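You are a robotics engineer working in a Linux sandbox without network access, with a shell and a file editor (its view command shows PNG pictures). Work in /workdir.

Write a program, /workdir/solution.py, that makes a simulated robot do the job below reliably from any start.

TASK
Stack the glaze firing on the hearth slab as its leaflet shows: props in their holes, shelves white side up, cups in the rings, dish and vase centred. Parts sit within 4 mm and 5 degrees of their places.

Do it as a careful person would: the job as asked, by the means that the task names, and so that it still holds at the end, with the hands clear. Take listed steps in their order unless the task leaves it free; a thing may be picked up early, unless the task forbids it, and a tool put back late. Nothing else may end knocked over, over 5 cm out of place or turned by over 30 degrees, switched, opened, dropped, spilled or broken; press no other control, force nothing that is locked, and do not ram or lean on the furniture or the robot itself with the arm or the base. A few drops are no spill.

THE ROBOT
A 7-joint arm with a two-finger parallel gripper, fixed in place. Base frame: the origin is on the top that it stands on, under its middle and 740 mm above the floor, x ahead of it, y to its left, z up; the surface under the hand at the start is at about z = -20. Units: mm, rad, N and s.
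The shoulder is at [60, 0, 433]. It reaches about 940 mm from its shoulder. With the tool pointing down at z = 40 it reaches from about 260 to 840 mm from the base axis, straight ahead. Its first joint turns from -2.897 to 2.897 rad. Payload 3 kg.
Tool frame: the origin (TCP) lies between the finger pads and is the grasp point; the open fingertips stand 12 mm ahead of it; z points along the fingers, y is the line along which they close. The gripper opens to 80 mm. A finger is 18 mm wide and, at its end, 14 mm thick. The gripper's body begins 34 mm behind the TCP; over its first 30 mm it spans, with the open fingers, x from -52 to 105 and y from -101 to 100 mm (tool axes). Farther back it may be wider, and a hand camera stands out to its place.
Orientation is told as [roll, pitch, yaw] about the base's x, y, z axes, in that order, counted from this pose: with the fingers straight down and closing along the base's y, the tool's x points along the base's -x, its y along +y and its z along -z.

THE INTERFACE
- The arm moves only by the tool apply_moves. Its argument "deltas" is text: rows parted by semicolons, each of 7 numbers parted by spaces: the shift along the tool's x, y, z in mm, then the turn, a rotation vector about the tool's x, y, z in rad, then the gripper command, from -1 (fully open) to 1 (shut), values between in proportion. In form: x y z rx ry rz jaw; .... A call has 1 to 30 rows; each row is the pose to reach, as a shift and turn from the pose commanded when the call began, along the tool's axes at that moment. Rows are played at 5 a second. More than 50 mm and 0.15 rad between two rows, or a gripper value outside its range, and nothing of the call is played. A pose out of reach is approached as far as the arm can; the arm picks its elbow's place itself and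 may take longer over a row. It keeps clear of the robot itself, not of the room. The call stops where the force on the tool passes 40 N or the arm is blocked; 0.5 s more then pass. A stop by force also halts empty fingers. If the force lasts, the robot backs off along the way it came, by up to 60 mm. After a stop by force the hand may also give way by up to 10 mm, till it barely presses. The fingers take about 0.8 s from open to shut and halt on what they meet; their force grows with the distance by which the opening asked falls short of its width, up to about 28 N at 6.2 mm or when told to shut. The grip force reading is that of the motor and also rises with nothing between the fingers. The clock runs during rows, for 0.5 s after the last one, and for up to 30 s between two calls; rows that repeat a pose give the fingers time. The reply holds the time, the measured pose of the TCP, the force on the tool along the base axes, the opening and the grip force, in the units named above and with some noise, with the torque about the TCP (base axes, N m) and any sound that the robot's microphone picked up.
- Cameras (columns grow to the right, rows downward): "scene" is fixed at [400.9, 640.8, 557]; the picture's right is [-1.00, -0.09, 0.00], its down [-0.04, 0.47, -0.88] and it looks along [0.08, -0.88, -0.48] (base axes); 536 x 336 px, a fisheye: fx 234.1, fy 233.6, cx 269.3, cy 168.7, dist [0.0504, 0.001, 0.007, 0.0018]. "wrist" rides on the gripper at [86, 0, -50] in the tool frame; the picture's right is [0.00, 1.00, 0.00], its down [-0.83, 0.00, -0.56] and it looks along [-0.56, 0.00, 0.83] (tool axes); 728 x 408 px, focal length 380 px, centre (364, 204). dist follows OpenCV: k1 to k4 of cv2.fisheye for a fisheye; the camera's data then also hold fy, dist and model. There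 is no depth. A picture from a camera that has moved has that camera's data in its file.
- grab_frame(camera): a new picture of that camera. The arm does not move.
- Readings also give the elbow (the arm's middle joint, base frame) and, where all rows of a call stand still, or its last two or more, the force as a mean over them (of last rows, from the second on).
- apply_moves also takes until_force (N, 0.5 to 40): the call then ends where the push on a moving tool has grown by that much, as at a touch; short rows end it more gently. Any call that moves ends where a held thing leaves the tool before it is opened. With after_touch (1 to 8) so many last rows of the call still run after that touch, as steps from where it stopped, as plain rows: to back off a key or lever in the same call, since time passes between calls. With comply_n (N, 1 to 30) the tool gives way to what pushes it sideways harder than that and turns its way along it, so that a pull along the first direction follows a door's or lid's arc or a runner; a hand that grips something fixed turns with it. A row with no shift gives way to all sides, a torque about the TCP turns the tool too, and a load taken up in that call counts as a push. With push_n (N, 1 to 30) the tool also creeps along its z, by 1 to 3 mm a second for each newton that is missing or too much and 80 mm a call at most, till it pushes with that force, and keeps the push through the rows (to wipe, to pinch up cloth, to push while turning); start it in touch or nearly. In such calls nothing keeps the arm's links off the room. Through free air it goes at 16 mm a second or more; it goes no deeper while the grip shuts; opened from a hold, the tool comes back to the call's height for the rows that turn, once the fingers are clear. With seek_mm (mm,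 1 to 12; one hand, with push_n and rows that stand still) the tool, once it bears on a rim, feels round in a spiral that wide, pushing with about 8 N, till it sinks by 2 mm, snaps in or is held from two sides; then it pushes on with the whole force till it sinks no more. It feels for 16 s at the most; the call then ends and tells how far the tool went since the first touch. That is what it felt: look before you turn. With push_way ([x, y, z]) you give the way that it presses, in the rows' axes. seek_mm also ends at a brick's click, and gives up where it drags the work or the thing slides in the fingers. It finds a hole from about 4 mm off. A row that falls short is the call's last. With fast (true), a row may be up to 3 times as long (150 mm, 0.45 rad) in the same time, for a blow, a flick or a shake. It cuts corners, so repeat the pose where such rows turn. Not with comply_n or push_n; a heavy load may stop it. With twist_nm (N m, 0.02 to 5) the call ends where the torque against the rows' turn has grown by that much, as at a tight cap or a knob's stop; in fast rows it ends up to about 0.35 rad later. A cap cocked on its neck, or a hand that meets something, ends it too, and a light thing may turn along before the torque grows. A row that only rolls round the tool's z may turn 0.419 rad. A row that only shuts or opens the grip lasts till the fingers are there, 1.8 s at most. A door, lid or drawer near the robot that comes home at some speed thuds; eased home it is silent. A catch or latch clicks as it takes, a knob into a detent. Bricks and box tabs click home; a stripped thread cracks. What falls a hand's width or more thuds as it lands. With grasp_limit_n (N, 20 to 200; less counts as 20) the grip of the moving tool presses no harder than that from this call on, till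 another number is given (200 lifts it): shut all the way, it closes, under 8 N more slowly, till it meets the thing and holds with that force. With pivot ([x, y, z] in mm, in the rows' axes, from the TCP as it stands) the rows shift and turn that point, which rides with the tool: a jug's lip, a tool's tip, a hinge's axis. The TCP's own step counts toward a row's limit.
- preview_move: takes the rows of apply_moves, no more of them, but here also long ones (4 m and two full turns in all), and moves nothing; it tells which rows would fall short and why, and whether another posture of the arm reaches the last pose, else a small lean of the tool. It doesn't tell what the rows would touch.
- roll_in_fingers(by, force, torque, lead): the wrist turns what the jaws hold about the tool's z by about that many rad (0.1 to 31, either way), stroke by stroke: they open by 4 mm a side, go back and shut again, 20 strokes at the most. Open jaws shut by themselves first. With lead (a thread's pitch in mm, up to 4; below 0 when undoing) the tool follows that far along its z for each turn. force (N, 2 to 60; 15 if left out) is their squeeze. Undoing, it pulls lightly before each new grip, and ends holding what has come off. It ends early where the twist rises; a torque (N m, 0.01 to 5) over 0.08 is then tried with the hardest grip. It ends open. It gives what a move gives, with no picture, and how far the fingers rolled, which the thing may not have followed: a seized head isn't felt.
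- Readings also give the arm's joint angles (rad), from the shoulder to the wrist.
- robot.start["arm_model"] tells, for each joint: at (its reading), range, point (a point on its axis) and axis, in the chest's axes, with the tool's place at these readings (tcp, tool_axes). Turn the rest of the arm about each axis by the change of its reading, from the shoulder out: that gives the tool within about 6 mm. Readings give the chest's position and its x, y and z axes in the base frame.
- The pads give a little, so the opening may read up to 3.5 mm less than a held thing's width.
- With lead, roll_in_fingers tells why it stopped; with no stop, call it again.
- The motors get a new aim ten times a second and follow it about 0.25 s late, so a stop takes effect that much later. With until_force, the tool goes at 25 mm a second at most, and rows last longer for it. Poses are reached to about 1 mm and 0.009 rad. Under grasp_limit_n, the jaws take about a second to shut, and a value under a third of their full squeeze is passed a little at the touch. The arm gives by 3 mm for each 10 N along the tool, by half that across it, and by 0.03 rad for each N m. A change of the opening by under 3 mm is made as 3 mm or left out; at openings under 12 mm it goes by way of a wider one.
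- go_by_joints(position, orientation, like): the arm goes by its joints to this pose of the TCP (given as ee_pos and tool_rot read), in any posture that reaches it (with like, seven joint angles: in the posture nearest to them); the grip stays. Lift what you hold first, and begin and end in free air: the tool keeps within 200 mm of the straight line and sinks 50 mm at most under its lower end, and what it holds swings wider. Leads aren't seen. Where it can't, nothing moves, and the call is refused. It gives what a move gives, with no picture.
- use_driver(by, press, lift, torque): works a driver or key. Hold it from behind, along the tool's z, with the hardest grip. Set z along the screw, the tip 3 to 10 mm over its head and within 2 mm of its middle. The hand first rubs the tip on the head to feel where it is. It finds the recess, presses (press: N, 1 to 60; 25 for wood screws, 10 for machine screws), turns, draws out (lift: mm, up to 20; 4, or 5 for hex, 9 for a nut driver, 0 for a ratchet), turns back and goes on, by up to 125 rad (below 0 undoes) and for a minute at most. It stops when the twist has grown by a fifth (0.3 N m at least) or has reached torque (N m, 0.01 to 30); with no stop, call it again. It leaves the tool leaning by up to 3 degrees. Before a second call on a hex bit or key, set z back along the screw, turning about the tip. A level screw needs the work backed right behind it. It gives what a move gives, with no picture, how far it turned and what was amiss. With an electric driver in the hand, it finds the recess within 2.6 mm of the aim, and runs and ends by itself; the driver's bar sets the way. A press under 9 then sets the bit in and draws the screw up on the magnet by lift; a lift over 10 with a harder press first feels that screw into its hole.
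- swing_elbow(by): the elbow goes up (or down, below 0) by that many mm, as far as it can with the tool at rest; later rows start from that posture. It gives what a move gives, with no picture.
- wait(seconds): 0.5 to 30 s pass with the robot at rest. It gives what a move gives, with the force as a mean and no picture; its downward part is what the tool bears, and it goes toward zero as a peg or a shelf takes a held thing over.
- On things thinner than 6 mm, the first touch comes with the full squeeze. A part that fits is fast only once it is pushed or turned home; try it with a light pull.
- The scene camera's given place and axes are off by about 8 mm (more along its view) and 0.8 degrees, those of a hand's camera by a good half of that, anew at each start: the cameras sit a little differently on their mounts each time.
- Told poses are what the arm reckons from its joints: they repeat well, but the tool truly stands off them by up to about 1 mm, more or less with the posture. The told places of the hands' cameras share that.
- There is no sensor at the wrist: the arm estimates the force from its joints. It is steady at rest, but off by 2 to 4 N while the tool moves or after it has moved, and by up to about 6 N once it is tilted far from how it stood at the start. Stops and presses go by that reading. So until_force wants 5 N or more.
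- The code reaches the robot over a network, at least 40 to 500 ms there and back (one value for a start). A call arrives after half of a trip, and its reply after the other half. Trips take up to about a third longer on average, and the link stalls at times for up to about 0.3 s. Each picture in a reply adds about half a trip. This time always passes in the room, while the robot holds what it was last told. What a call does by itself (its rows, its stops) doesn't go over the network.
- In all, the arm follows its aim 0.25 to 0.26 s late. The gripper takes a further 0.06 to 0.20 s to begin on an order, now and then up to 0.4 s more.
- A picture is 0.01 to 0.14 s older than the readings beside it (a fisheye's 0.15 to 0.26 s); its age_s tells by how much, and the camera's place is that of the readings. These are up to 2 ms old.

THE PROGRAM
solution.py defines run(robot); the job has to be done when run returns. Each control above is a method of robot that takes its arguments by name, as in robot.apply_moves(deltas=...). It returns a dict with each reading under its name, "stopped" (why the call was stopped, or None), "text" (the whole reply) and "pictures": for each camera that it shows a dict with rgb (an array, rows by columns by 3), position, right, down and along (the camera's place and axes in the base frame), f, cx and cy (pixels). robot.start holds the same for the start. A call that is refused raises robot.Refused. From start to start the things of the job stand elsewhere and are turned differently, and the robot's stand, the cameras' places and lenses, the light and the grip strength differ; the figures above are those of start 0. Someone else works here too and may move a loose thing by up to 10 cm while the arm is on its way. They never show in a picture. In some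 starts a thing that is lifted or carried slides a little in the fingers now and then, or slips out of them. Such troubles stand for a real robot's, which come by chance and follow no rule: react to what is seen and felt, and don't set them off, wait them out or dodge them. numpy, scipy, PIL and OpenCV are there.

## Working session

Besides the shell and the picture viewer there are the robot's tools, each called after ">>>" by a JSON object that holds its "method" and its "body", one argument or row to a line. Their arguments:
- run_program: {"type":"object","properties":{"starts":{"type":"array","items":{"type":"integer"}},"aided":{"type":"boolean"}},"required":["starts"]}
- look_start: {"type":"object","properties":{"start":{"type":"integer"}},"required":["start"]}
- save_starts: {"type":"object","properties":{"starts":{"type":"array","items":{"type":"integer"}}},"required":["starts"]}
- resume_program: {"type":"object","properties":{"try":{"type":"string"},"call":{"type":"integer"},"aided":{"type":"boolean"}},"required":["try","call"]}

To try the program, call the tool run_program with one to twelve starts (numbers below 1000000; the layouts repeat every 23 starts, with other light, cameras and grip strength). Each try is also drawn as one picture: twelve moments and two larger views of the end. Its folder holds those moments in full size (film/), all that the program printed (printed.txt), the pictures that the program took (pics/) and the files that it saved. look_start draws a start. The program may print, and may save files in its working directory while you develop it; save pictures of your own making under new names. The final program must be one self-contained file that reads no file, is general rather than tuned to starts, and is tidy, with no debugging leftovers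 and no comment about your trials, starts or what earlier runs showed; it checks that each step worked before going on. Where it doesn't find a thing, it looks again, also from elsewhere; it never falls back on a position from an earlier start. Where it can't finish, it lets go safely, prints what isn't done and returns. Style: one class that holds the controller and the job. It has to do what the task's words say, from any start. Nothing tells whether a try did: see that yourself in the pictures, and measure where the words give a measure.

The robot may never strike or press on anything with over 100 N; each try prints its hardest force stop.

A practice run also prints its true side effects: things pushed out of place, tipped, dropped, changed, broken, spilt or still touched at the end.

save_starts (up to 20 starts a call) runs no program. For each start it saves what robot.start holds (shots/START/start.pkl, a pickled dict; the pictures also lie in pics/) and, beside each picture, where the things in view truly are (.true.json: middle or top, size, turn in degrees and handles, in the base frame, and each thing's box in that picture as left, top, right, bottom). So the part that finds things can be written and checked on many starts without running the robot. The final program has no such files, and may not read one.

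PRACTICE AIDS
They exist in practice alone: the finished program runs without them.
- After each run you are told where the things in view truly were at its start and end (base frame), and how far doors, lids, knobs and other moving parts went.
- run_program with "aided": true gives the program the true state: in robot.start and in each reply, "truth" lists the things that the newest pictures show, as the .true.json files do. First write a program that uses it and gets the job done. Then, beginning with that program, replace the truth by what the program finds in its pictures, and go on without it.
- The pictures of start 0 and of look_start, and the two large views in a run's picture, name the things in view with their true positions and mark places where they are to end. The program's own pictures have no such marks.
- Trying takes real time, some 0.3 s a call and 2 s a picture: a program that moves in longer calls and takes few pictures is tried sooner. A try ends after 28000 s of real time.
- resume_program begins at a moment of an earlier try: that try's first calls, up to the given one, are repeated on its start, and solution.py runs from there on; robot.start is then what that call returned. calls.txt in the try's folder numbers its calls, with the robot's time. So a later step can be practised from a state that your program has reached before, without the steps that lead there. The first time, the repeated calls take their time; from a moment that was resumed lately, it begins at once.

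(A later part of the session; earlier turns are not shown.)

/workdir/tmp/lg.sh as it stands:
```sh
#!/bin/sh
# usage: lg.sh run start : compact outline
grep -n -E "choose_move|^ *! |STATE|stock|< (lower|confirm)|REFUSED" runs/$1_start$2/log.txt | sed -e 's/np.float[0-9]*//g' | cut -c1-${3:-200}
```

>>> {"method": "run_program", "body": {
  "starts": [33,45,29,42,28,46,39,40,41,43,44,26],
  "aided": true
}}

```text
start 33: the program ran to its end; ended at 1598 s after 820 calls; force stops 0; side effects: none; picture: runs/018_start33/film.png
truly, at the start (base frame, mm): tall kiln prop middle [553.0, 379.0, 19.0], turned 110.0 degrees; tall kiln prop middle [626.0, 449.0, 31.0], turned 167.0 degrees; tall kiln prop middle [515.0, 656.0, -7.0], turned -44.0 degrees; glazed sake cup middle [742.0, -3.0, 12.0], turned 57.0 degrees; glazed sake cup middle [787.0, 53.0, 12.0], turned -101.0 degrees; glazed sake cup middle [903.0, 101.0, 12.0], turned -168.0 degrees; kiln shelf middle [372.0, 422.0, 71.0], turned 141.0 degrees; short kiln prop middle [694.0, 368.0, 19.0], turned -98.0 degrees; short kiln prop middle [557.0, 594.0, -7.0], turned 136.0 degrees; short kiln prop middle [408.0, 640.0, 1.0], turned 162.0 degrees; glazed salt dish middle [666.0, 25.0, 7.0], turned -63.0 degrees; kiln shelf middle [312.0, 362.0, 71.0], turned 141.0 degrees; glazed posy vase middle [856.0, -38.0, 33.0], turned 130.0 degrees; hearth slab middle [605.0, 251.0, 5.0], turned 135.0 degrees; kiln board middle [608.0, 254.0, 1.0], turned 135.0 degrees; leaflet middle [252.0, 209.0, 113.0], turned 135.0 degrees
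truly, at the end (base frame, mm): tall kiln prop middle [563.0, 209.0, 52.0], turned 164.0 degrees; tall kiln prop middle [591.0, 316.0, 52.0], turned 162.0 degrees; tall kiln prop middle [670.0, 239.0, 52.0], turned -109.0 degrees; glazed sake cup middle [563.0, 266.0, 37.0], turned 4.0 degrees; kiln shelf middle [372.0, 422.0, 71.0], turned 141.0 degrees; short kiln prop middle [694.0, 368.0, 19.0], turned -98.0 degrees; short kiln prop middle [557.0, 594.0, -7.0], turned 136.0 degrees; short kiln prop middle [408.0, 640.0, 1.0], turned 163.0 degrees; glazed salt dish middle [666.0, 25.0, 7.0], turned -63.0 degrees; kiln shelf middle [608.0, 254.0, 92.0], turned -104.0 degrees; glazed posy vase middle [856.0, -38.0, 33.0], turned 130.0 degrees; hearth slab middle [605.0, 251.0, 5.0], turned 135.0 degrees; kiln board middle [608.0, 254.0, 1.0], turned 135.0 degrees; leaflet middle [563.0, -102.0, 113.0], turned 135.0 degrees
Looking again: the cup slipped out of the fingers.
Looking again: the cup is not where it was.
Looking again: the cup slipped out of the fingers.
Looking again: the cup slipped out of the fingers.
Looking again: the shelf would not go to its place.
Stopped: dev limit. Not in place: short prop, short prop, short prop, dish, shelf, vase.
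t 1597.9 calls 820 cpu 608

start 45: the program ran to its end; ended at 778 s after 485 calls; force stops 0; side effects: none; picture: runs/018_start45/film.png
truly, at the start (base frame, mm): tall kiln prop middle [401.0, 252.0, 31.0], turned 29.0 degrees; tall kiln prop middle [277.0, 634.0, -7.0], turned 44.0 degrees; tall kiln prop middle [350.0, 508.0, 26.0], turned 29.0 degrees; glazed sake cup middle [672.0, 377.0, 12.0], turned 136.0 degrees; glazed sake cup middle [781.0, 97.0, 12.0], turned -165.0 degrees; glazed sake cup middle [814.0, 248.0, 12.0], turned -30.0 degrees; kiln shelf middle [337.0, 457.0, 71.0], turned 141.0 degrees; short kiln prop middle [587.0, 537.0, -5.0], turned -46.0 degrees; short kiln prop middle [486.0, 405.0, 19.0], turned 102.0 degrees; short kiln prop middle [372.0, 701.0, -7.0], turned -142.0 degrees; glazed salt dish middle [730.0, 206.0, 7.0], turned 111.0 degrees; kiln shelf middle [277.0, 397.0, 71.0], turned 141.0 degrees; glazed posy vase middle [783.0, -55.0, 33.0], turned -26.0 degrees; leaflet middle [217.0, 245.0, 113.0], turned 135.0 degrees; hearth slab middle [569.0, 286.0, 5.0], turned 135.0 degrees; leaflet middle [515.0, -91.0, 113.0], turned 136.0 degrees
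truly, at the end (base frame, mm): tall kiln prop middle [557.0, 352.0, 52.0], turned 14.0 degrees; kiln shelf middle [574.0, 290.0, 147.0], turned 135.0 degrees; short kiln prop middle [529.0, 244.0, 120.0], turned 173.0 degrees; short kiln prop middle [636.0, 274.0, 120.0], turned 69.0 degrees; kiln shelf middle [573.0, 289.0, 92.0], turned -105.0 degrees; glazed posy vase middle [573.0, 290.0, 193.0], turned 8.0 degrees; hearth slab middle [569.0, 286.0, 5.0], turned 135.0 degrees; kiln board middle [573.0, 290.0, 1.0], turned 135.0 degrees
truly, parts that move: eyelet press lever turns from 0 (shut) to 75 (open) degrees: -0 at the start, -0 to -0 on the way, -0 at the end
Looking again: the short prop slipped out of the fingers.
The firing is stacked.
t 778.0 calls 485 cpu 200

start 29: the program ran to its end; ended at 754 s after 457 calls; force stops 0; side effects: none; picture: runs/018_start29/film.png
truly, at the start (base frame, mm): tall kiln prop middle [429.0, 624.0, 31.0], turned -8.0 degrees; tall kiln prop middle [88.0, 797.0, -7.0], turned 42.0 degrees; tall kiln prop middle [217.0, 661.0, 31.0], turned 116.0 degrees; glazed sake cup middle [654.0, 400.0, 12.0], turned -80.0 degrees; glazed sake cup middle [631.0, 229.0, 12.0], turned -50.0 degrees; glazed sake cup middle [503.0, 156.0, 12.0], turned 102.0 degrees; kiln shelf middle [160.0, 634.0, 71.0], turned 141.0 degrees; short kiln prop middle [606.0, 538.0, -7.0], turned -45.0 degrees; short kiln prop middle [299.0, 640.0, 21.0], turned -175.0 degrees; short kiln prop middle [334.0, 591.0, 19.0], turned -171.0 degrees; glazed salt dish middle [546.0, 283.0, 7.0], turned 59.0 degrees; kiln shelf middle [100.0, 574.0, 71.0], turned 141.0 degrees; glazed posy vase middle [677.0, 280.0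, 33.0], turned -152.0 degrees; leaflet middle [351.0, 111.0, 113.0], turned 135.0 degrees; badge bowl middle [530.0, -262.0, 131.0], turned 45.0 degrees
truly, at the end (base frame, mm): tall kiln prop middle [379.0, 529.0, 52.0], turned -112.0 degrees; kiln shelf middle [398.0, 467.0, 147.0], turned -105.0 degrees; short kiln prop middle [352.0, 421.0, 120.0], turned 161.0 degrees; short kiln prop middle [381.0, 529.0, 120.0], turned 170.0 degrees; short kiln prop middle [459.0, 451.0, 120.0], turned 166.0 degrees; kiln shelf middle [397.0, 466.0, 92.0], turned -105.0 degrees; glazed posy vase middle [397.0, 466.0, 193.0], turned -117.0 degrees; hearth slab middle [392.0, 463.0, 5.0], turned 135.0 degrees; kiln board middle [396.0, 467.0, 1.0], turned 135.0 degrees
truly, parts that move: bag sealer arm turns from 0 (shut) to 20 (open) degrees: -0 at the start, -0 to -0 on the way, -0 at the end
The firing is stacked.
t 753.5 calls 457 cpu 325

start 42: the program ran to its end; ended at 668 s after 453 calls; force stops 0; side effects: none; picture: runs/018_start42/film.png
truly, at the start (base frame, mm): tall kiln prop middle [400.0, 240.0, 31.0], turned 24.0 degrees; tall kiln prop middle [539.0, 532.0, 31.0], turned -27.0 degrees; tall kiln prop middle [275.0, 606.0, 31.0], turned 137.0 degrees; glazed sake cup middle [805.0, 64.0, 12.0], turned 84.0 degrees; glazed sake cup middle [746.0, 148.0, 12.0], turned -77.0 degrees; glazed sake cup middle [829.0, 330.0, 0.0], turned -40.0 degrees; kiln shelf middle [302.0, 493.0, 71.0], turned 141.0 degrees; short kiln prop middle [431.0, 414.0, 19.0], turned 106.0 degrees; short kiln prop middle [566.0, 487.0, 19.0], turned -6.0 degrees; short kiln prop middle [361.0, 735.0, 0.0], turned 85.0 degrees; glazed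 salt dish middle [689.0, 7.0, 7.0], turned -10.0 degrees; kiln shelf middle [242.0, 432.0, 71.0], turned 141.0 degrees; glazed posy vase middle [904.0, 175.0, 33.0], turned 88.0 degrees; leaflet middle [477.0, -49.0, 113.0], turned 132.0 degrees; hearth slab middle [534.0, 322.0, 5.0], turned 135.0 degrees; kiln board middle [537.0, 325.0, 1.0], turned 135.0 degrees
truly, at the end (base frame, mm): tall kiln prop middle [522.0, 387.0, 52.0], turned 102.0 degrees; glazed sake cup middle [494.0, 337.0, 37.0], turned 48.0 degrees; kiln shelf middle [539.0, 326.0, 147.0], turned 135.0 degrees; short kiln prop middle [523.0, 387.0, 120.0], turned 111.0 degrees; short kiln prop middle [601.0, 308.0, 120.0], turned -21.0 degrees; short kiln prop middle [494.0, 280.0, 120.0], turned 164.0 degrees; kiln shelf middle [539.0, 324.0, 92.0], turned -105.0 degrees; glazed posy vase middle [541.0, 326.0, 193.0], turned -147.0 degrees; hearth slab middle [534.0, 322.0, 5.0], turned 135.0 degrees; kiln board middle [537.0, 325.0, 1.0], turned 135.0 degrees
The firing is stacked.
t 667.5 calls 453 cpu 143

start 28: the program ran to its end; ended at 755 s after 501 calls; force stops 0; side effects: none; picture: runs/018_start28/film.png
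truly, at the start (base frame, mm): tall kiln prop middle [407.0, 752.0, -7.0], turned 134.0 degrees; tall kiln prop middle [527.0, 549.0, 31.0], turned 112.0 degrees; tall kiln prop middle [325.0, 449.0, 31.0], turned -119.0 degrees; glazed sake cup middle [583.0, 277.0, 12.0], turned -109.0 degrees; glazed sake cup middle [471.0, 198.0, 12.0], turned -43.0 degrees; glazed sake cup middle [825.0, 255.0, 12.0], turned 149.0 degrees; kiln shelf middle [231.0, 563.0, 71.0], turned 141.0 degrees; short kiln prop middle [466.0, 565.0, 5.0], turned 44.0 degrees; short kiln prop middle [617.0, 524.0, -7.0], turned -48.0 degrees; short kiln prop middle [214.0, 662.0, 19.0], turned 173.0 degrees; glazed salt dish middle [633.0, 97.0, 7.0], turned 130.0 degrees; kiln shelf middle [171.0, 503.0, 71.0], turned 141.0 degrees; glazed posy vase middle [667.0, 182.0, 33.0], turned -48.0 degrees; leaflet middle [424.0, 46.0, 113.0], turned 134.0 degrees; hearth slab middle [463.0, 392.0, 5.0], turned 135.0 degrees; kiln board middle [467.0, 396.0, 1.0], turned 135.0 degrees
truly, at the end (base frame, mm): tall kiln prop middle [420.0, 350.0, 52.0], turned 110.0 degrees; tall kiln prop middle [450.0, 458.0, 52.0], turned -125.0 degrees; glazed sake cup middle [421.0, 407.0, 37.0], turned 71.0 degrees; kiln shelf middle [468.0, 396.0, 147.0], turned -105.0 degrees; short kiln prop middle [422.0, 351.0, 120.0], turned 52.0 degrees; short kiln prop middle [530.0, 379.0, 120.0], turned -55.0 degrees; short kiln prop middle [451.0, 458.0, 120.0], turned 149.0 degrees; kiln shelf middle [467.0, 395.0, 92.0], turned -105.0 degrees; glazed posy vase middle [468.0, 396.0, 193.0], turned -23.0 degrees; hearth slab middle [463.0, 392.0, 5.0], turned 135.0 degrees; kiln board middle [467.0, 396.0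, 1.0], turned 135.0 degrees
Looking again: the short prop slipped out of the fingers.
The firing is stacked.
t 755.2 calls 501 cpu 114

start 46: the program ran to its end; ended at 784 s after 465 calls; force stops 0; side effects: none; picture: runs/018_start46/film.png
truly, at the start (base frame, mm): tall kiln prop middle [678.0, 402.0, -7.0], turned -39.0 degrees; tall kiln prop middle [556.0, 420.0, 31.0], turned 7.0 degrees; tall kiln prop middle [344.0, 621.0, 31.0], turned 10.0 degrees; glazed sake cup middle [521.0, 57.0, 12.0], turned 126.0 degrees; glazed sake cup middle [607.0, 9.0, 12.0], turned -141.0 degrees; glazed sake cup middle [682.0, 168.0, 12.0], turned -147.0 degrees; kiln shelf middle [302.0, 422.0, 71.0], turned 141.0 degrees; short kiln prop middle [607.0, 386.0, 19.0], turned -50.0 degrees; short kiln prop middle [460.0, 619.0, -7.0], turned -47.0 degrees; short kiln prop middle [341.0, 469.0, 19.0], turned -134.0 degrees; glazed salt dish middle [779.0, 206.0, 7.0], turned 41.0 degrees; kiln shelf middle [242.0, 362.0, 71.0], turned 141.0 degrees; glazed posy vase middle [769.0, 10.0, 33.0], turned -84.0 degrees; leaflet middle [181.0, 209.0, 113.0], turned 135.0 degrees; hearth slab middle [534.0, 251.0, 5.0], turned 135.0 degrees; kiln board middle [537.0, 254.0, 1.0], turned 135.0 degrees
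truly, at the end (base frame, mm): tall kiln prop middle [493.0, 209.0, 52.0], turned 171.0 degrees; tall kiln prop middle [522.0, 316.0, 52.0], turned -25.0 degrees; glazed sake cup middle [495.0, 265.0, 37.0], turned -33.0 degrees; kiln shelf middle [539.0, 255.0, 147.0], turned 135.0 degrees; short kiln prop middle [601.0, 237.0, 120.0], turned -65.0 degrees; short kiln prop middle [494.0, 209.0, 120.0], turned -109.0 degrees; short kiln prop middle [524.0, 316.0, 120.0], turned -158.0 degrees; kiln shelf middle [539.0, 253.0, 92.0], turned -105.0 degrees; glazed posy vase middle [539.0, 254.0, 193.0], turned -59.0 degrees; hearth slab middle [534.0, 251.0, 5.0], turned 135.0 degrees; kiln board middle [537.0, 254.0, 1.0], turned 135.0 degrees
The firing is stacked.
t 783.8 calls 465 cpu 201

start 39: the program ran to its end; ended at 724 s after 464 calls; force stops 0; side effects: none; picture: runs/018_start39/film.png
truly, at the start (base frame, mm): tall kiln prop middle [443.0, 346.0, 31.0], turned -9.0 degrees; tall kiln prop middle [577.0, 651.0, -7.0], turned -45.0 degrees; tall kiln prop middle [465.0, 475.0, 31.0], turned -49.0 degrees; glazed sake cup middle [815.0, 319.0, 12.0], turned 12.0 degrees; glazed sake cup middle [817.0, 122.0, 12.0], turned 105.0 degrees; glazed sake cup middle [801.0, 32.0, 12.0], turned 78.0 degrees; kiln shelf middle [373.0, 493.0, 71.0], turned 141.0 degrees; short kiln prop middle [425.0, 528.0, 19.0], turned 66.0 degrees; short kiln prop middle [513.0, 429.0, 19.0], turned -128.0 degrees; short kiln prop middle [542.0, 472.0, 19.0], turned 109.0 degrees; glazed salt dish middle [692.0, 183.0, 7.0], turned -108.0 degrees; kiln shelf middle [312.0, 432.0, 71.0], turned 141.0 degrees; glazed posy vase middle [697.0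, 68.0, 33.0], turned -27.0 degrees; leaflet middle [563.0, -31.0, 113.0], turned 135.0 degrees; hearth slab middle [605.0, 322.0, 5.0], turned 135.0 degrees; kiln board middle [608.0, 325.0, 1.0], turned 135.0 degrees
truly, at the end (base frame, mm): tall kiln prop middle [563.0, 280.0, 52.0], turned 154.0 degrees; tall kiln prop middle [591.0, 387.0, 52.0], turned -64.0 degrees; glazed sake cup middle [564.0, 336.0, 37.0], turned 88.0 degrees; kiln shelf middle [608.0, 325.0, 147.0], turned 135.0 degrees; short kiln prop middle [592.0, 386.0, 120.0], turned 40.0 degrees; short kiln prop middle [562.0, 280.0, 120.0], turned -132.0 degrees; short kiln prop middle [669.0, 308.0, 120.0], turned 94.0 degrees; kiln shelf middle [608.0, 325.0, 92.0], turned 134.0 degrees; glazed posy vase middle [608.0, 325.0, 193.0], turned -4.0 degrees; hearth slab middle [604.0, 321.0, 5.0], turned 135.0 degrees; kiln board middle [608.0, 325.0, 1.0], turned 135.0 degrees
Looking again: the cup slipped out of the fingers.
Looking again: the vase is not where it was.
The firing is stacked.
t 724.2 calls 464 cpu 99

start 40: the program ran to its end; ended at 752 s after 454 calls; force stops 0; side effects: none; picture: runs/018_start40/film.png
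truly, at the start (base frame, mm): tall kiln prop middle [622.0, 531.0, -7.0], turned -49.0 degrees; tall kiln prop middle [384.0, 291.0, 31.0], turned 140.0 degrees; tall kiln prop middle [397.0, 480.0, 31.0], turned 89.0 degrees; glazed sake cup middle [653.0, 146.0, 12.0], turned -140.0 degrees; glazed sake cup middle [851.0, 181.0, 12.0], turned -105.0 degrees; glazed sake cup middle [826.0, 89.0, 12.0], turned -31.0 degrees; kiln shelf middle [302.0, 493.0, 71.0], turned 141.0 degrees; short kiln prop middle [706.0, 278.0, 19.0], turned 63.0 degrees; short kiln prop middle [596.0, 487.0, 19.0], turned 3.0 degrees; short kiln prop middle [300.0, 707.0, -7.0], turned 44.0 degrees; glazed salt dish middle [651.0, 433.0, 7.0], turned -104.0 degrees; kiln shelf middle [242.0, 432.0, 71.0], turned 141.0 degrees; glazed posy vase middle [659.0, 11.0, 33.0], turned -53.0 degrees; leaflet middle [181.0, 280.0, 113.0], turned 135.0 degrees; hearth slab middle [534.0, 322.0, 5.0], turned 135.0 degrees; kiln board middle [537.0, 325.0, 1.0], turned 135.0 degrees
truly, at the end (base frame, mm): tall kiln prop middle [521.0, 386.0, 52.0], turned 73.0 degrees; glazed sake cup middle [493.0, 337.0, 37.0], turned -44.0 degrees; kiln shelf middle [537.0, 326.0, 147.0], turned 135.0 degrees; short kiln prop middle [599.0, 308.0, 120.0], turned 68.0 degrees; short kiln prop middle [520.0, 387.0, 120.0], turned 9.0 degrees; short kiln prop middle [492.0, 280.0, 120.0], turned -76.0 degrees; kiln shelf middle [538.0, 324.0, 92.0], turned -105.0 degrees; glazed posy vase middle [537.0, 326.0, 193.0], turned -18.0 degrees; hearth slab middle [534.0, 322.0, 5.0], turned 135.0 degrees; kiln board middle [537.0, 325.0, 1.0], turned 135.0 degrees
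The firing is stacked.
t 751.3 calls 454 cpu 188

start 41: the program ran to its end; ended at 676 s after 458 calls; force stops 0; side effects: none; picture: runs/018_start41/film.png
truly, at the start (base frame, mm): tall kiln prop middle [698.0, 315.0, 31.0], turned -32.0 degrees; tall kiln prop middle [354.0, 242.0, 31.0], turned 170.0 degrees; tall kiln prop middle [269.0, 626.0, -7.0], turned -132.0 degrees; glazed sake cup middle [904.0, 78.0, 12.0], turned 22.0 degrees; glazed sake cup middle [832.0, -11.0, 12.0], turned 155.0 degrees; glazed sake cup middle [771.0, -74.0, 12.0], turned 81.0 degrees; kiln shelf middle [302.0, 422.0, 71.0], turned 141.0 degrees; short kiln prop middle [279.0, 535.0, 19.0], turned 175.0 degrees; short kiln prop middle [520.0, 428.0, 19.0], turned -88.0 degrees; short kiln prop middle [450.0, 623.0, -7.0], turned -44.0 degrees; glazed salt dish middle [742.0, 30.0, 7.0], turned -80.0 degrees; kiln shelf middle [242.0, 362.0, 71.0], turned 141.0 degrees; glazed posy vase middle [774.0, 239.0, 33.0], turned 91.0 degrees; leaflet middle [492.0, -102.0, 113.0], turned 135.0 degrees; hearth slab middle [534.0, 251.0, 5.0], turned 135.0 degrees; kiln board middle [537.0, 254.0, 1.0], turned 135.0 degrees
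truly, at the end (base frame, mm): tall kiln prop middle [522.0, 316.0, 52.0], turned 164.0 degrees; kiln shelf middle [538.0, 255.0, 147.0], turned 135.0 degrees; short kiln prop middle [521.0, 315.0, 120.0], turned 141.0 degrees; short kiln prop middle [599.0, 237.0, 120.0], turned -113.0 degrees; short kiln prop middle [493.0, 208.0, 120.0], turned -161.0 degrees; kiln shelf middle [538.0, 254.0, 92.0], turned -105.0 degrees; glazed posy vase middle [537.0, 254.0, 193.0], turned 96.0 degrees; hearth slab middle [534.0, 251.0, 5.0], turned 135.0 degrees; kiln board middle [537.0, 254.0, 1.0], turned 135.0 degrees
The firing is stacked.
t 676.2 calls 458 cpu 101

start 43: the program ran to its end; ended at 757 s after 466 calls; force stops 0; side effects: none; picture: runs/018_start43/film.png
truly, at the start (base frame, mm): tall kiln prop middle [532.0, 520.0, 31.0], turned 30.0 degrees; tall kiln prop middle [311.0, 568.0, 31.0], turned 22.0 degrees; tall kiln prop middle [286.0, 401.0, 31.0], turned 142.0 degrees; glazed sake cup middle [662.0, 491.0, 0.0], turned -55.0 degrees; glazed sake cup middle [666.0, 278.0, 12.0], turned 0.0 degrees; glazed sake cup middle [768.0, 136.0, 12.0], turned 18.0 degrees; kiln shelf middle [231.0, 563.0, 71.0], turned 141.0 degrees; short kiln prop middle [488.0, 581.0, 5.0], turned 41.0 degrees; short kiln prop middle [431.0, 545.0, 19.0], turned -167.0 degrees; short kiln prop middle [431.0, 696.0, -7.0], turned 135.0 degrees; glazed salt dish middle [617.0, 65.0, 7.0], turned 129.0 degrees; kiln shelf middle [171.0, 503.0, 71.0], turned 141.0 degrees; glazed posy vase middle [524.0, 139.0, 33.0], turned 54.0 degrees; leaflet middle [111.0, 351.0, 113.0], turned 135.0 degrees; hearth slab middle [463.0, 392.0, 5.0],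 turned 135.0 degrees; kiln board middle [467.0, 396.0, 1.0], turned 135.0 degrees
truly, at the end (base frame, mm): tall kiln prop middle [528.0, 379.0, 52.0], turned 15.0 degrees; tall kiln prop middle [422.0, 351.0, 52.0], turned 117.0 degrees; glazed sake cup middle [478.0, 351.0, 37.0], turned -11.0 degrees; kiln shelf middle [468.0, 395.0, 147.0], turned -105.0 degrees; short kiln prop middle [422.0, 350.0, 120.0], turned 4.0 degrees; short kiln prop middle [530.0, 378.0, 120.0], turned 21.0 degrees; kiln shelf middle [467.0, 395.0, 92.0], turned -105.0 degrees; glazed posy vase middle [468.0, 394.0, 193.0], turned 89.0 degrees; hearth slab middle [463.0, 392.0, 5.0], turned 135.0 degrees; kiln board middle [467.0, 396.0, 1.0], turned 135.0 degrees
The firing is stacked.
t 756.6 calls 466 cpu 124

start 44: the program ran to its end; ended at 916 s after 597 calls; force stops 0; side effects: none; picture: runs/018_start44/film.png
truly, at the start (base frame, mm): tall kiln prop middle [515.0, 506.0, 31.0], turned -75.0 degrees; tall kiln prop middle [651.0, 436.0, 31.0], turned 17.0 degrees; tall kiln prop middle [402.0, 424.0, 5.0], turned 137.0 degrees; glazed sake cup middle [671.0, 128.0, 12.0], turned 135.0 degrees; glazed sake cup middle [696.0, 47.0, 12.0], turned 118.0 degrees; glazed sake cup middle [762.0, 144.0, 12.0], turned 136.0 degrees; kiln shelf middle [302.0, 493.0, 71.0], turned 141.0 degrees; short kiln prop middle [563.0, 586.0, -7.0], turned -44.0 degrees; short kiln prop middle [467.0, 679.0, -7.0], turned 131.0 degrees; short kiln prop middle [287.0, 634.0, 19.0], turned -13.0 degrees; glazed salt dish middle [729.0, 376.0, 3.0], turned -87.0 degrees; kiln shelf middle [242.0, 433.0, 71.0], turned 141.0 degrees; glazed posy vase middle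 [892.0, 190.0, 33.0], turned 166.0 degrees; leaflet middle [181.0, 280.0, 113.0], turned 135.0 degrees; shipping label middle [81.0, 672.0, 55.0], turned 135.0 degrees; label feeder middle [54.0, 645.0, 18.0], turned 135.0 degrees
truly, at the end (base frame, mm): kiln shelf middle [537.0, 326.0, 147.0], turned 135.0 degrees; short kiln prop middle [492.0, 280.0, 120.0], turned -99.0 degrees; short kiln prop middle [599.0, 309.0, 120.0], turned 22.0 degrees; kiln shelf middle [538.0, 325.0, 92.0], turned -104.0 degrees; glazed posy vase middle [537.0, 326.0, 193.0], turned -172.0 degrees; hearth slab middle [534.0, 322.0, 5.0], turned 135.0 degrees; kiln board middle [537.0, 325.0, 1.0], turned 135.0 degrees
Looking again: the tall prop would not go to its place.
The firing is stacked.
t 915.5 calls 597 cpu 155

start 26: the program ran to its end; ended at 689 s after 424 calls; force stops 0; side effects: none; picture: runs/018_start26/film.png
truly, at the start (base frame, mm): tall kiln prop middle [353.0, 525.0, 31.0], turned -151.0 degrees; tall kiln prop middle [478.0, 462.0, 31.0], turned 27.0 degrees; tall kiln prop middle [598.0, 468.0, 31.0], turned 74.0 degrees; glazed sake cup middle [656.0, 108.0, 12.0], turned 71.0 degrees; glazed sake cup middle [452.0, 194.0, 12.0], turned -45.0 degrees; glazed sake cup middle [714.0, 282.0, 12.0], turned 142.0 degrees; kiln shelf middle [302.0, 493.0, 71.0], turned 141.0 degrees; short kiln prop middle [280.0, 621.0, 19.0], turned -151.0 degrees; short kiln prop middle [546.0, 577.0, -5.0], turned -39.0 degrees; short kiln prop middle [342.0, 746.0, -7.0], turned 45.0 degrees; glazed salt dish middle [767.0, 181.0, 7.0], turned -46.0 degrees; kiln shelf middle [242.0, 432.0, 71.0], turned 141.0 degrees; glazed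 posy vase middle [711.0, 18.0, 33.0], turned -47.0 degrees; leaflet middle [181.0, 280.0, 113.0], turned 135.0 degrees; cream twine cone middle [-69.0, 515.0, 48.0], turned 135.0 degrees; shipping label middle [81.0, 672.0, 55.0], turned 135.0 degrees
truly, at the end (base frame, mm): tall kiln prop middle [521.0, 387.0, 52.0], turned -176.0 degrees; tall kiln prop middle [492.0, 280.0, 52.0], turned 12.0 degrees; glazed sake cup middle [495.0, 337.0, 37.0], turned -10.0 degrees; kiln shelf middle [538.0, 325.0, 147.0], turned 135.0 degrees; short kiln prop middle [521.0, 386.0, 120.0], turned 175.0 degrees; short kiln prop middle [492.0, 278.0, 120.0], turned -98.0 degrees; short kiln prop middle [600.0, 307.0, 120.0], turned -172.0 degrees; kiln shelf middle [537.0, 324.0, 92.0], turned -105.0 degrees; glazed posy vase middle [538.0, 324.0, 193.0], turned -11.0 degrees; hearth slab middle [534.0, 322.0, 5.0], turned 135.0 degrees; kiln board middle [537.0, 325.0, 1.0], turned 135.0 degrees
The firing is stacked.
t 688.5 calls 424 cpu 78
```

```bash
cd /workdir; tmp/lg.sh 018 33 175 | grep -v STATE | cut -c1-175; cat tmp/a.txt tmp/b.txt | cut -c1-170 | grep -v "^==" | grep -E "NO PLAN|Error|detour" | head -40
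```

```text
76:   stock slab slab[608.6 254.3  17. ][ 0. -0.  1.] placed [] missing {}
91:    . choose_move move tall[553.9 378.5  19.3][-0.64  0.63 -0.43] -> tall[563.3 209.1  52. ][0. 0. 1.] cost 1.5 lean 20 4.6s
141:< confirm True
143:    . choose_move move tall[515.6 656.2  -7.3][0.69 0.72 0.  ] -> tall[670.4 237.7  52. ][0. 0. 1.] cost 4.2 lean 70 6.3s
198:< confirm True
200:    . choose_move move tall[626.4 448.7  31. ][0. 0. 1.] -> tall[592.1 316.1  52. ][0. 0. 1.] cost 0.4 lean 0 3.5s
258:< confirm True
260:    . choose_move move cup[787.5  52.8  12.5][0. 0. 1.] -> cup[564.2 266.2  37.5][0. 0. 1.] cost 0.7 lean 0 5.5s
319:< confirm True
321:    . choose_move move cup[742.8  -3.2  12.5][0. 0. 1.] -> cup[620.5 209.9  37.5][0. 0. 1.] cost 0.6 lean 0 4.4s
340: ! take Setback('the cup slipped out of the fingers')
364:   stock slab slab[608.6 254.3  17. ][ 0. -0.  1.] placed [('tall', '[0.3 0.1 0. ]t0'), ('tall', '[ 0.4 -1.3  0. ]t180'), ('tall', '[1.1 0.1 0. ]t0'), ('cup', '[1.2 0.2 0.
375:    . choose_move move cup[741.3  -3.6  12.5][0. 0. 1.] -> cup[620.5 209.9  37.5][0. 0. 1.] cost 0.5 lean 0 3.7s
433:< confirm True
435:    . choose_move move cup[903.5 100.9  12.5][0. 0. 1.] -> cup[750.  119.9  12.4][0. 0. 1.] cost 4.5 lean 40 8.2s
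502:   stock slab slab[608.6 254.3  17. ][ 0. -0.  1.] placed [('tall', '[0.3 0.1 0. ]t0'), ('tall', '[ 0.4 -1.3  0. ]t180'), ('tall', '[1.1 0.1 0. ]t0'), ('cup', '[1.2 0.2 0.
512:    . choose_move move cup[750.4 119.5  12.5][0. 0. 1.] -> cup[641.2 286.8  37.5][0. 0. 1.] cost 0.4 lean 0 2.0s
520: ! take Setback('the cup is not where it was')
549:   stock slab slab[608.6 254.3  17. ][ 0. -0.  1.] placed [('tall', '[0.3 0.1 0. ]t0'), ('tall', '[ 0.4 -1.3  0. ]t180'), ('tall', '[1.1 0.1 0. ]t0'), ('cup', '[1.2 0.2 0.
559:    . choose_move move cup[691.4 149.2  12.5][0. 0. 1.] -> cup[641.2 286.8  37.5][0. 0. 1.] cost 0.4 lean 0 0.8s
580:  ! lower Setback('the cup slipped out of the fingers')
581: ! put Setback('the cup slipped out of the fingers')
609:   stock slab slab[608.6 254.3  17. ][ 0. -0.  1.] placed [('tall', '[0.3 0.1 0. ]t0'), ('tall', '[ 0.4 -1.3  0. ]t180'), ('tall', '[1.1 0.1 0. ]t0'), ('cup', '[1.2 0.2 0.
619:    . choose_move move cup[745.9 129.3  12.3][ 0.76 -0.64  0.04] -> cup[421.2 300.3  14.5][ 0.5  -0.87  0.  ] cost 7.4 lean 80 33.3s
684:   stock slab slab[608.6 254.3  17. ][ 0. -0.  1.] placed [('tall', '[0.3 0.1 0. ]t0'), ('tall', '[ 0.4 -1.3  0. ]t180'), ('tall', '[1.1 0.1 0. ]t0'), ('cup', '[1.2 0.2 0.
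694:    . choose_move move cup[421.8 300.4  12.3][ 0.51 -0.86  0.03] -> cup[421.2 300.3  14.5][ 0.5  -0.87  0.  ] cost 7.1 lean 80 38.3s
758:   stock slab slab[608.6 254.3  17. ][ 0. -0.  1.] placed [('tall', '[0.3 0.1 0. ]t0'), ('tall', '[ 0.4 -1.3  0. ]t180'), ('tall', '[1.1 0.1 0. ]t0'), ('cup', '[1.2 0.2 0.
768:    . choose_move move cup[421.4 300.3  12.4][ 0.5  -0.87  0.03] -> cup[421.2 300.3  14.5][ 0.5  -0.87  0.  ] cost 7.1 lean 80 33.1s
832:   stock slab slab[608.6 254.3  17. ][ 0. -0.  1.] placed [('tall', '[0.3 0.1 0. ]t0'), ('tall', '[ 0.4 -1.3  0. ]t180'), ('tall', '[1.1 0.1 0. ]t0'), ('cup', '[1.2 0.2 0.
842:    . choose_move move cup[421.6 300.1  12.3][ 0.51 -0.86  0.03] -> cup[421.2 300.3  14.5][ 0.5  -0.87  0.  ] cost 7.1 lean 80 34.1s
906:   stock slab slab[608.6 254.3  17. ][ 0. -0.  1.] placed [('tall', '[0.3 0.1 0. ]t0'), ('tall', '[ 0.4 -1.3  0. ]t180'), ('tall', '[1.1 0.1 0. ]t0'), ('cup', '[1.2 0.2 0.
916:    . choose_move move cup[420.7 300.7  12.3][ 0.49 -0.87  0.03] -> cup[421.2 300.3  14.5][ 0.5  -0.87  0.  ] cost 7.2 lean 80 36.7s
980:   stock slab slab[608.6 254.3  17. ][ 0. -0.  1.] placed [('tall', '[0.3 0.1 0. ]t0'), ('tall', '[ 0.4 -1.3  0. ]t180'), ('tall', '[1.1 0.1 0. ]t0'), ('cup', '[1.2 0.2 0.
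990:    . choose_move move cup[421.4 300.   12.3][ 0.5  -0.86  0.03] -> cup[421.2 300.3  14.5][ 0.5  -0.87  0.  ] cost 7.1 lean 80 35.6s
1054:   stock slab slab[608.6 254.3  17. ][ 0. -0.  1.] placed [('tall', '[0.3 0.1 0. ]t0'), ('tall', '[ 0.4 -1.3  0. ]t180'), ('tall', '[1.1 0.1 0. ]t0'), ('cup', '[1.2 0.2 0
1064:    . choose_move move cup[421.9 300.6  12.4][ 0.51 -0.86  0.03] -> cup[421.2 300.3  14.5][ 0.5  -0.87  0.  ] cost 7.1 lean 80 33.6s
1128:   stock slab slab[608.6 254.3  17. ][ 0. -0.  1.] placed [('tall', '[0.3 0.1 0. ]t0'), ('tall', '[ 0.4 -1.3  0. ]t180'), ('tall', '[1.1 0.1 0. ]t0'), ('cup', '[1.2 0.2 0
1138:    . choose_move move cup[421.1 300.6  12.4][ 0.5  -0.86  0.03] -> cup[421.2 300.3  14.5][ 0.5  -0.87  0.  ] cost 7.1 lean 80 34.9s
1202:   stock slab slab[608.6 254.3  17. ][ 0. -0.  1.] placed [('tall', '[0.3 0.1 0. ]t0'), ('tall', '[ 0.4 -1.3  0. ]t180'), ('tall', '[1.1 0.1 0. ]t0'), ('cup', '[1.2 0.2 0
1212:    . choose_move move cup[421.6 300.7  12.3][ 0.51 -0.86  0.03] -> cup[421.2 300.3  14.5][ 0.5  -0.87  0.  ] cost 7.1 lean 80 37.2s
1276:   stock slab slab[608.6 254.3  17. ][ 0. -0.  1.] placed [('tall', '[0.3 0.1 0. ]t0'), ('tall', '[ 0.4 -1.3  0. ]t180'), ('tall', '[1.1 0.1 0. ]t0'), ('cup', '[1.2 0.2 0
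1286:    . choose_move move cup[420.6 300.4  12.4][ 0.5  -0.87  0.03] -> cup[421.2 300.3  14.5][ 0.5  -0.87  0.  ] cost 7.1 lean 80 35.6s
1350:   stock slab slab[608.6 254.3  17. ][ 0. -0.  1.] placed [('tall', '[0.3 0.1 0. ]t0'), ('tall', '[ 0.4 -1.3  0. ]t180'), ('tall', '[1.1 0.1 0. ]t0'), ('cup', '[1.2 0.2 0
1360:    . choose_move move cup[421.5 300.2  12.3][ 0.5  -0.87  0.03] -> cup[421.2 300.3  14.5][ 0.5  -0.87  0.  ] cost 7.1 lean 80 35.2s
1424:   stock slab slab[608.6 254.3  17. ][ 0. -0.  1.] placed [('tall', '[0.3 0.1 0. ]t0'), ('tall', '[ 0.4 -1.3  0. ]t180'), ('tall', '[1.1 0.1 0. ]t0'), ('cup', '[1.2 0.2 0
1434:    . choose_move move cup[421.6 301.   12.3][ 0.51 -0.86  0.03] -> cup[421.2 300.3  14.5][ 0.5  -0.87  0.  ] cost 7.1 lean 80 35.5s
1498:   stock slab slab[608.6 254.3  17. ][ 0. -0.  1.] placed [('tall', '[0.3 0.1 0. ]t0'), ('tall', '[ 0.4 -1.3  0. ]t180'), ('tall', '[1.1 0.1 0. ]t0'), ('cup', '[1.2 0.2 0
1508:    . choose_move move cup[421.2 300.5  12.3][ 0.49 -0.87  0.03] -> cup[421.2 300.3  14.5][ 0.5  -0.87  0.  ] cost 7.2 lean 80 32.7s
1572:   stock slab slab[608.6 254.3  17. ][ 0. -0.  1.] placed [('tall', '[0.3 0.1 0. ]t0'), ('tall', '[ 0.4 -1.3  0. ]t180'), ('tall', '[1.1 0.1 0. ]t0'), ('cup', '[1.2 0.2 0
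1582:    . choose_move move cup[421.  300.8  12.3][ 0.51 -0.86  0.03] -> cup[421.2 300.3  14.5][ 0.5  -0.87  0.  ] cost 7.1 lean 80 37.3s
1600: ! take Setback('the cup slipped out of the fingers')
1629:   stock slab slab[608.6 254.3  17. ][ 0. -0.  1.] placed [('tall', '[0.3 0.1 0. ]t0'), ('tall', '[ 0.4 -1.3  0. ]t180'), ('tall', '[1.1 0.1 0. ]t0'), ('cup', '[1.2 0.2 0
1639:    . choose_move move cup[415.1 309.8  12.5][0. 0. 1.] -> cup[641.2 286.8  37.5][0. 0. 1.] cost 2.2 lean 20 5.4s
1716:   stock slab slab[608.6 254.3  17. ][ 0. -0.  1.] placed [('tall', '[0.3 0.1 0. ]t0'), ('tall', '[ 0.4 -1.3  0. ]t180'), ('tall', '[1.1 0.1 0. ]t0'), ('cup', '[1.2 0.2 0
1725:    . choose_move move shelf[312.7 361.9  71.5][0.7  0.7  0.17] -> shelf[608.6 254.3  92. ][0. 0. 1.] cost 6.5 lean 90 0.9s
1760: < lower grip
1779: ! put Setback('the shelf would not go to its place')
1803:   stock slab slab[608.6 254.3  17. ][ 0. -0.  1.] placed [('tall', '[0.3 0.1 0. ]t0'), ('tall', '[ 0.4 -1.3  0. ]t180'), ('tall', '[1.1 0.1 0. ]t1'), ('cup', '[1.2 0.2 0
1812:    . choose_move move shelf[608.  254.   96.3][0. 0. 1.] -> shelf[608.6 254.3  92. ][0. 0. 1.] cost 7.4 lean 90 0.8s
1883:   stock slab slab[608.6 254.3  17. ][ 0. -0.  1.] placed [('tall', '[0.3 0.1 0. ]t0'), ('tall', '[ 0.4 -1.3  0. ]t180'), ('tall', '[1.1 0.1 0. ]t0'), ('cup', '[1.2 0.2 0
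    detour tall [   6. -204.   -6.] lean90 d[4. 0. 7.] c5.9(t0.3 p0.3) tooltilt 1/0 to [-165.   55.    6.] [0.71 0.71 0.  ] 88s
    detour cup [-440.   54.    1.] lean90 d[0. 0. 4.] c8.0(t0.4 p0.3) tooltilt 1/0 to [-195.   10.   14.] [-0.71  0.71  0.  ] 30s
    detour tall [244.   3.  26.] lean70 d[ 7.  0. 19.] c9.0(t1.8 p1.6) tooltilt 23/20 to [165. 100.   6.] [-0.97  0.26  0.  ] 90s
    detour short [  92. -127.   19.] lean10 d[ 0.  0. 14.] c0.6(t0.1 p0.3) tooltilt 10/10 to [165. 100.  18.] [0. 0. 1.] 90s
    detour tall [ 126. -195.   -6.] lean100 d[7. 0. 6.] c8.0(t0.5 p0.3) tooltilt 10/10 to [-315.  100.    6.] [-0.97 -0.26  0.  ] 84s
    detour tall [ 294. -209.   -6.] lean70 d[ 7.  0. 27.] c10.2(t2.6 p0.7) tooltilt 21/20 to [-225.  -95.    6.] [ 0.97 -0.26  0.  ] 80s
    detour tall [451. -16.  -6.] lean90 d[ 7.  0. 17.] c11.9(t4.1 p0.4) tooltilt 10/0 to [-180.  100.    6.] [-0.26  0.97  0.  ] 100s
    detour tall [ 145. -210.   -6.] lean80 d[7. 0. 8.] c6.9(t0.4 p0.5) tooltilt 11/10 to [-195.  100.    6.] [-0.71  0.71  0.  ] 35s
    detour cup [-317. -100.   12.] lean40 d[ 3.  0. 14.] c6.6(t2.5 p1.0) tooltilt 40/40 to [165. 100.  12.] [0. 0. 1.] 7s
    detour cup [-442.  -36.    0.] lean110 d[  7.   0. -15.] c9.8(t1.0 p0.3) tooltilt 24/20 to [-210.   10.   14.] [-0.97 -0.26  0.  ] 50s
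    detour cup [-441.   38.    0.] lean90 d[ 4.  0. 10.] c8.6(t0.5 p0.2) tooltilt 10/10 to [-195.   10.   14.] [-0.97 -0.26  0.  ] 39s
    detour tall [ 221. -198.   -6.] lean90 d[ 4.  0. 25.] c8.5(t3.0 p0.2) tooltilt 1/0 to [-195.  -20.    6.] [-0.71 -0.71  0.  ] 62s
    detour cup [-196. -205.    1.] lean100 d[  0.   0. -12.] c8.6(t1.1 p0.4) tooltilt 13/10 to [-195.  100.   14.] [-0.97 -0.26  0.  ] 34s
    detour tall [  84. -205.   -6.] lean100 d[7. 0. 6.] c6.7(t0.4 p0.2) tooltilt 10/10 to [-270.  -35.    6.] [-0.97 -0.26  0.  ] 203s
    detour cup [-202. -209.    0.] lean110 d[  7.   0. -15.] c9.9(t1.2 p0.4) tooltilt 24/20 to [-195.  -95.   14.] [ 0.97 -0.26  0.  ] 99s
    detour cup [ -73. -205.    1.] lean100 d[  0.   0. -12.] c8.2(t0.3 p0.3) tooltilt 13/10 to [-195.   40.   14.] [ 0.26 -0.97  0.  ] 28s
    detour tall [312.   2.  26.] lean90 d[ 4.  0. 17.] c6.5(t0.9 p0.4) tooltilt 47/0 to [-195.  100.    6.] [-0.97 -0.26  0.  ] 87s
```

```bash
cd /workdir; pkill -f t23.py; tmp/lg.sh 018 44 175 | grep -v STATE | cut -c1-175 | head -30; awk '/would not go/{print NR}' runs/018_start44/log.txt
```

```text
77:   stock slab slab[537.7 325.7  17. ][0. 0. 1.] placed [] missing {}
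113:   stock slab slab[537.7 325.7  17. ][0. 0. 1.] placed [] missing {}
128:    . choose_move move tall[650.8 436.1  31. ][0. 0. 1.] -> tall[492.5 280.5  52. ][0. 0. 1.] cost 0.4 lean 0 29.7s
192: < lower touch
236: < lower touch
280: < lower touch
324: < lower touch
342: < lower touch
351: < lower grip
372: ! put Setback('the tall prop would not go to its place')
397:   stock slab slab[537.7 325.7  17. ][0. 0. 1.] placed [] missing {}
432:   stock slab slab[537.7 325.7  17. ][0. 0. 1.] placed [] missing {}
447:    . choose_move move tall[514.9 506.9  31. ][0. 0. 1.] -> tall[492.5 280.5  52. ][0. 0. 1.] cost 0.3 lean 0 22.6s
497:< confirm True
499:    . choose_move move tall[402.4 424.9   4.2][0.67 0.74 0.01] -> tall[599.5 309.2  52. ][0. 0. 1.] cost 5.5 lean 70 14.3s
551:< confirm True
553:    . choose_move move tall[743.4 254.8  31. ][0. 0. 1.] -> tall[521.1 387.5  52. ][0. 0. 1.] cost 0.5 lean 0 3.9s
607:< confirm True
609:    . choose_move move cup[671.5 128.2  12.5][0. 0. 1.] -> cup[493.2 337.6  37.5][0. 0. 1.] cost 0.3 lean 0 2.9s
669:< confirm True
671:    . choose_move move cup[762.9 144.6  12.5][0. 0. 1.] -> cup[549.6 281.3  37.5][0. 0. 1.] cost 0.7 lean 0 7.1s
730:< confirm True
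732:    . choose_move move cup[696.2  46.7  12.5][0. 0. 1.] -> cup[570.2 358.3  37.5][0. 0. 1.] cost 0.4 lean 0 2.0s
811:   stock slab slab[537.7 325.7  17. ][0. 0. 1.] placed [('tall', '[-0.5  0.5  0. ]t0'), ('tall', '[ 0.5 -0.8  0. ]t180'), ('tall', '[0.1 0.5 0. ]t0'), ('cup', '[0.2 0.6 0.
820:    . choose_move move shelf[241.8 433.   71.9][0.7  0.7  0.17] -> shelf[537.7 325.7  92. ][0. 0. 1.] cost 5.7 lean 90 0.7s
892:   stock slab slab[537.7 325.7  17. ][0. 0. 1.] placed [('tall', '[-0.5  0.5  0. ]t0'), ('tall', '[ 0.5 -0.8  0. ]t180'), ('tall', '[0.1 0.5 0. ]t0'), ('cup', '[0.2 0.6 0.
900:    . choose_move move short[563.  586.2  -6.7][0.7  0.72 0.01] -> short[492.5 280.5 119.5][0. 0. 1.] cost 4.1 lean 70 8.2s
966: < lower touch
997:< confirm True
999:    . choose_move move short[467.  680.1  -6.9][0.76 0.65 0.01] -> short[599.5 309.2 119.5][0. 0. 1.] cost 4.0 lean 70 3.7s
372
```

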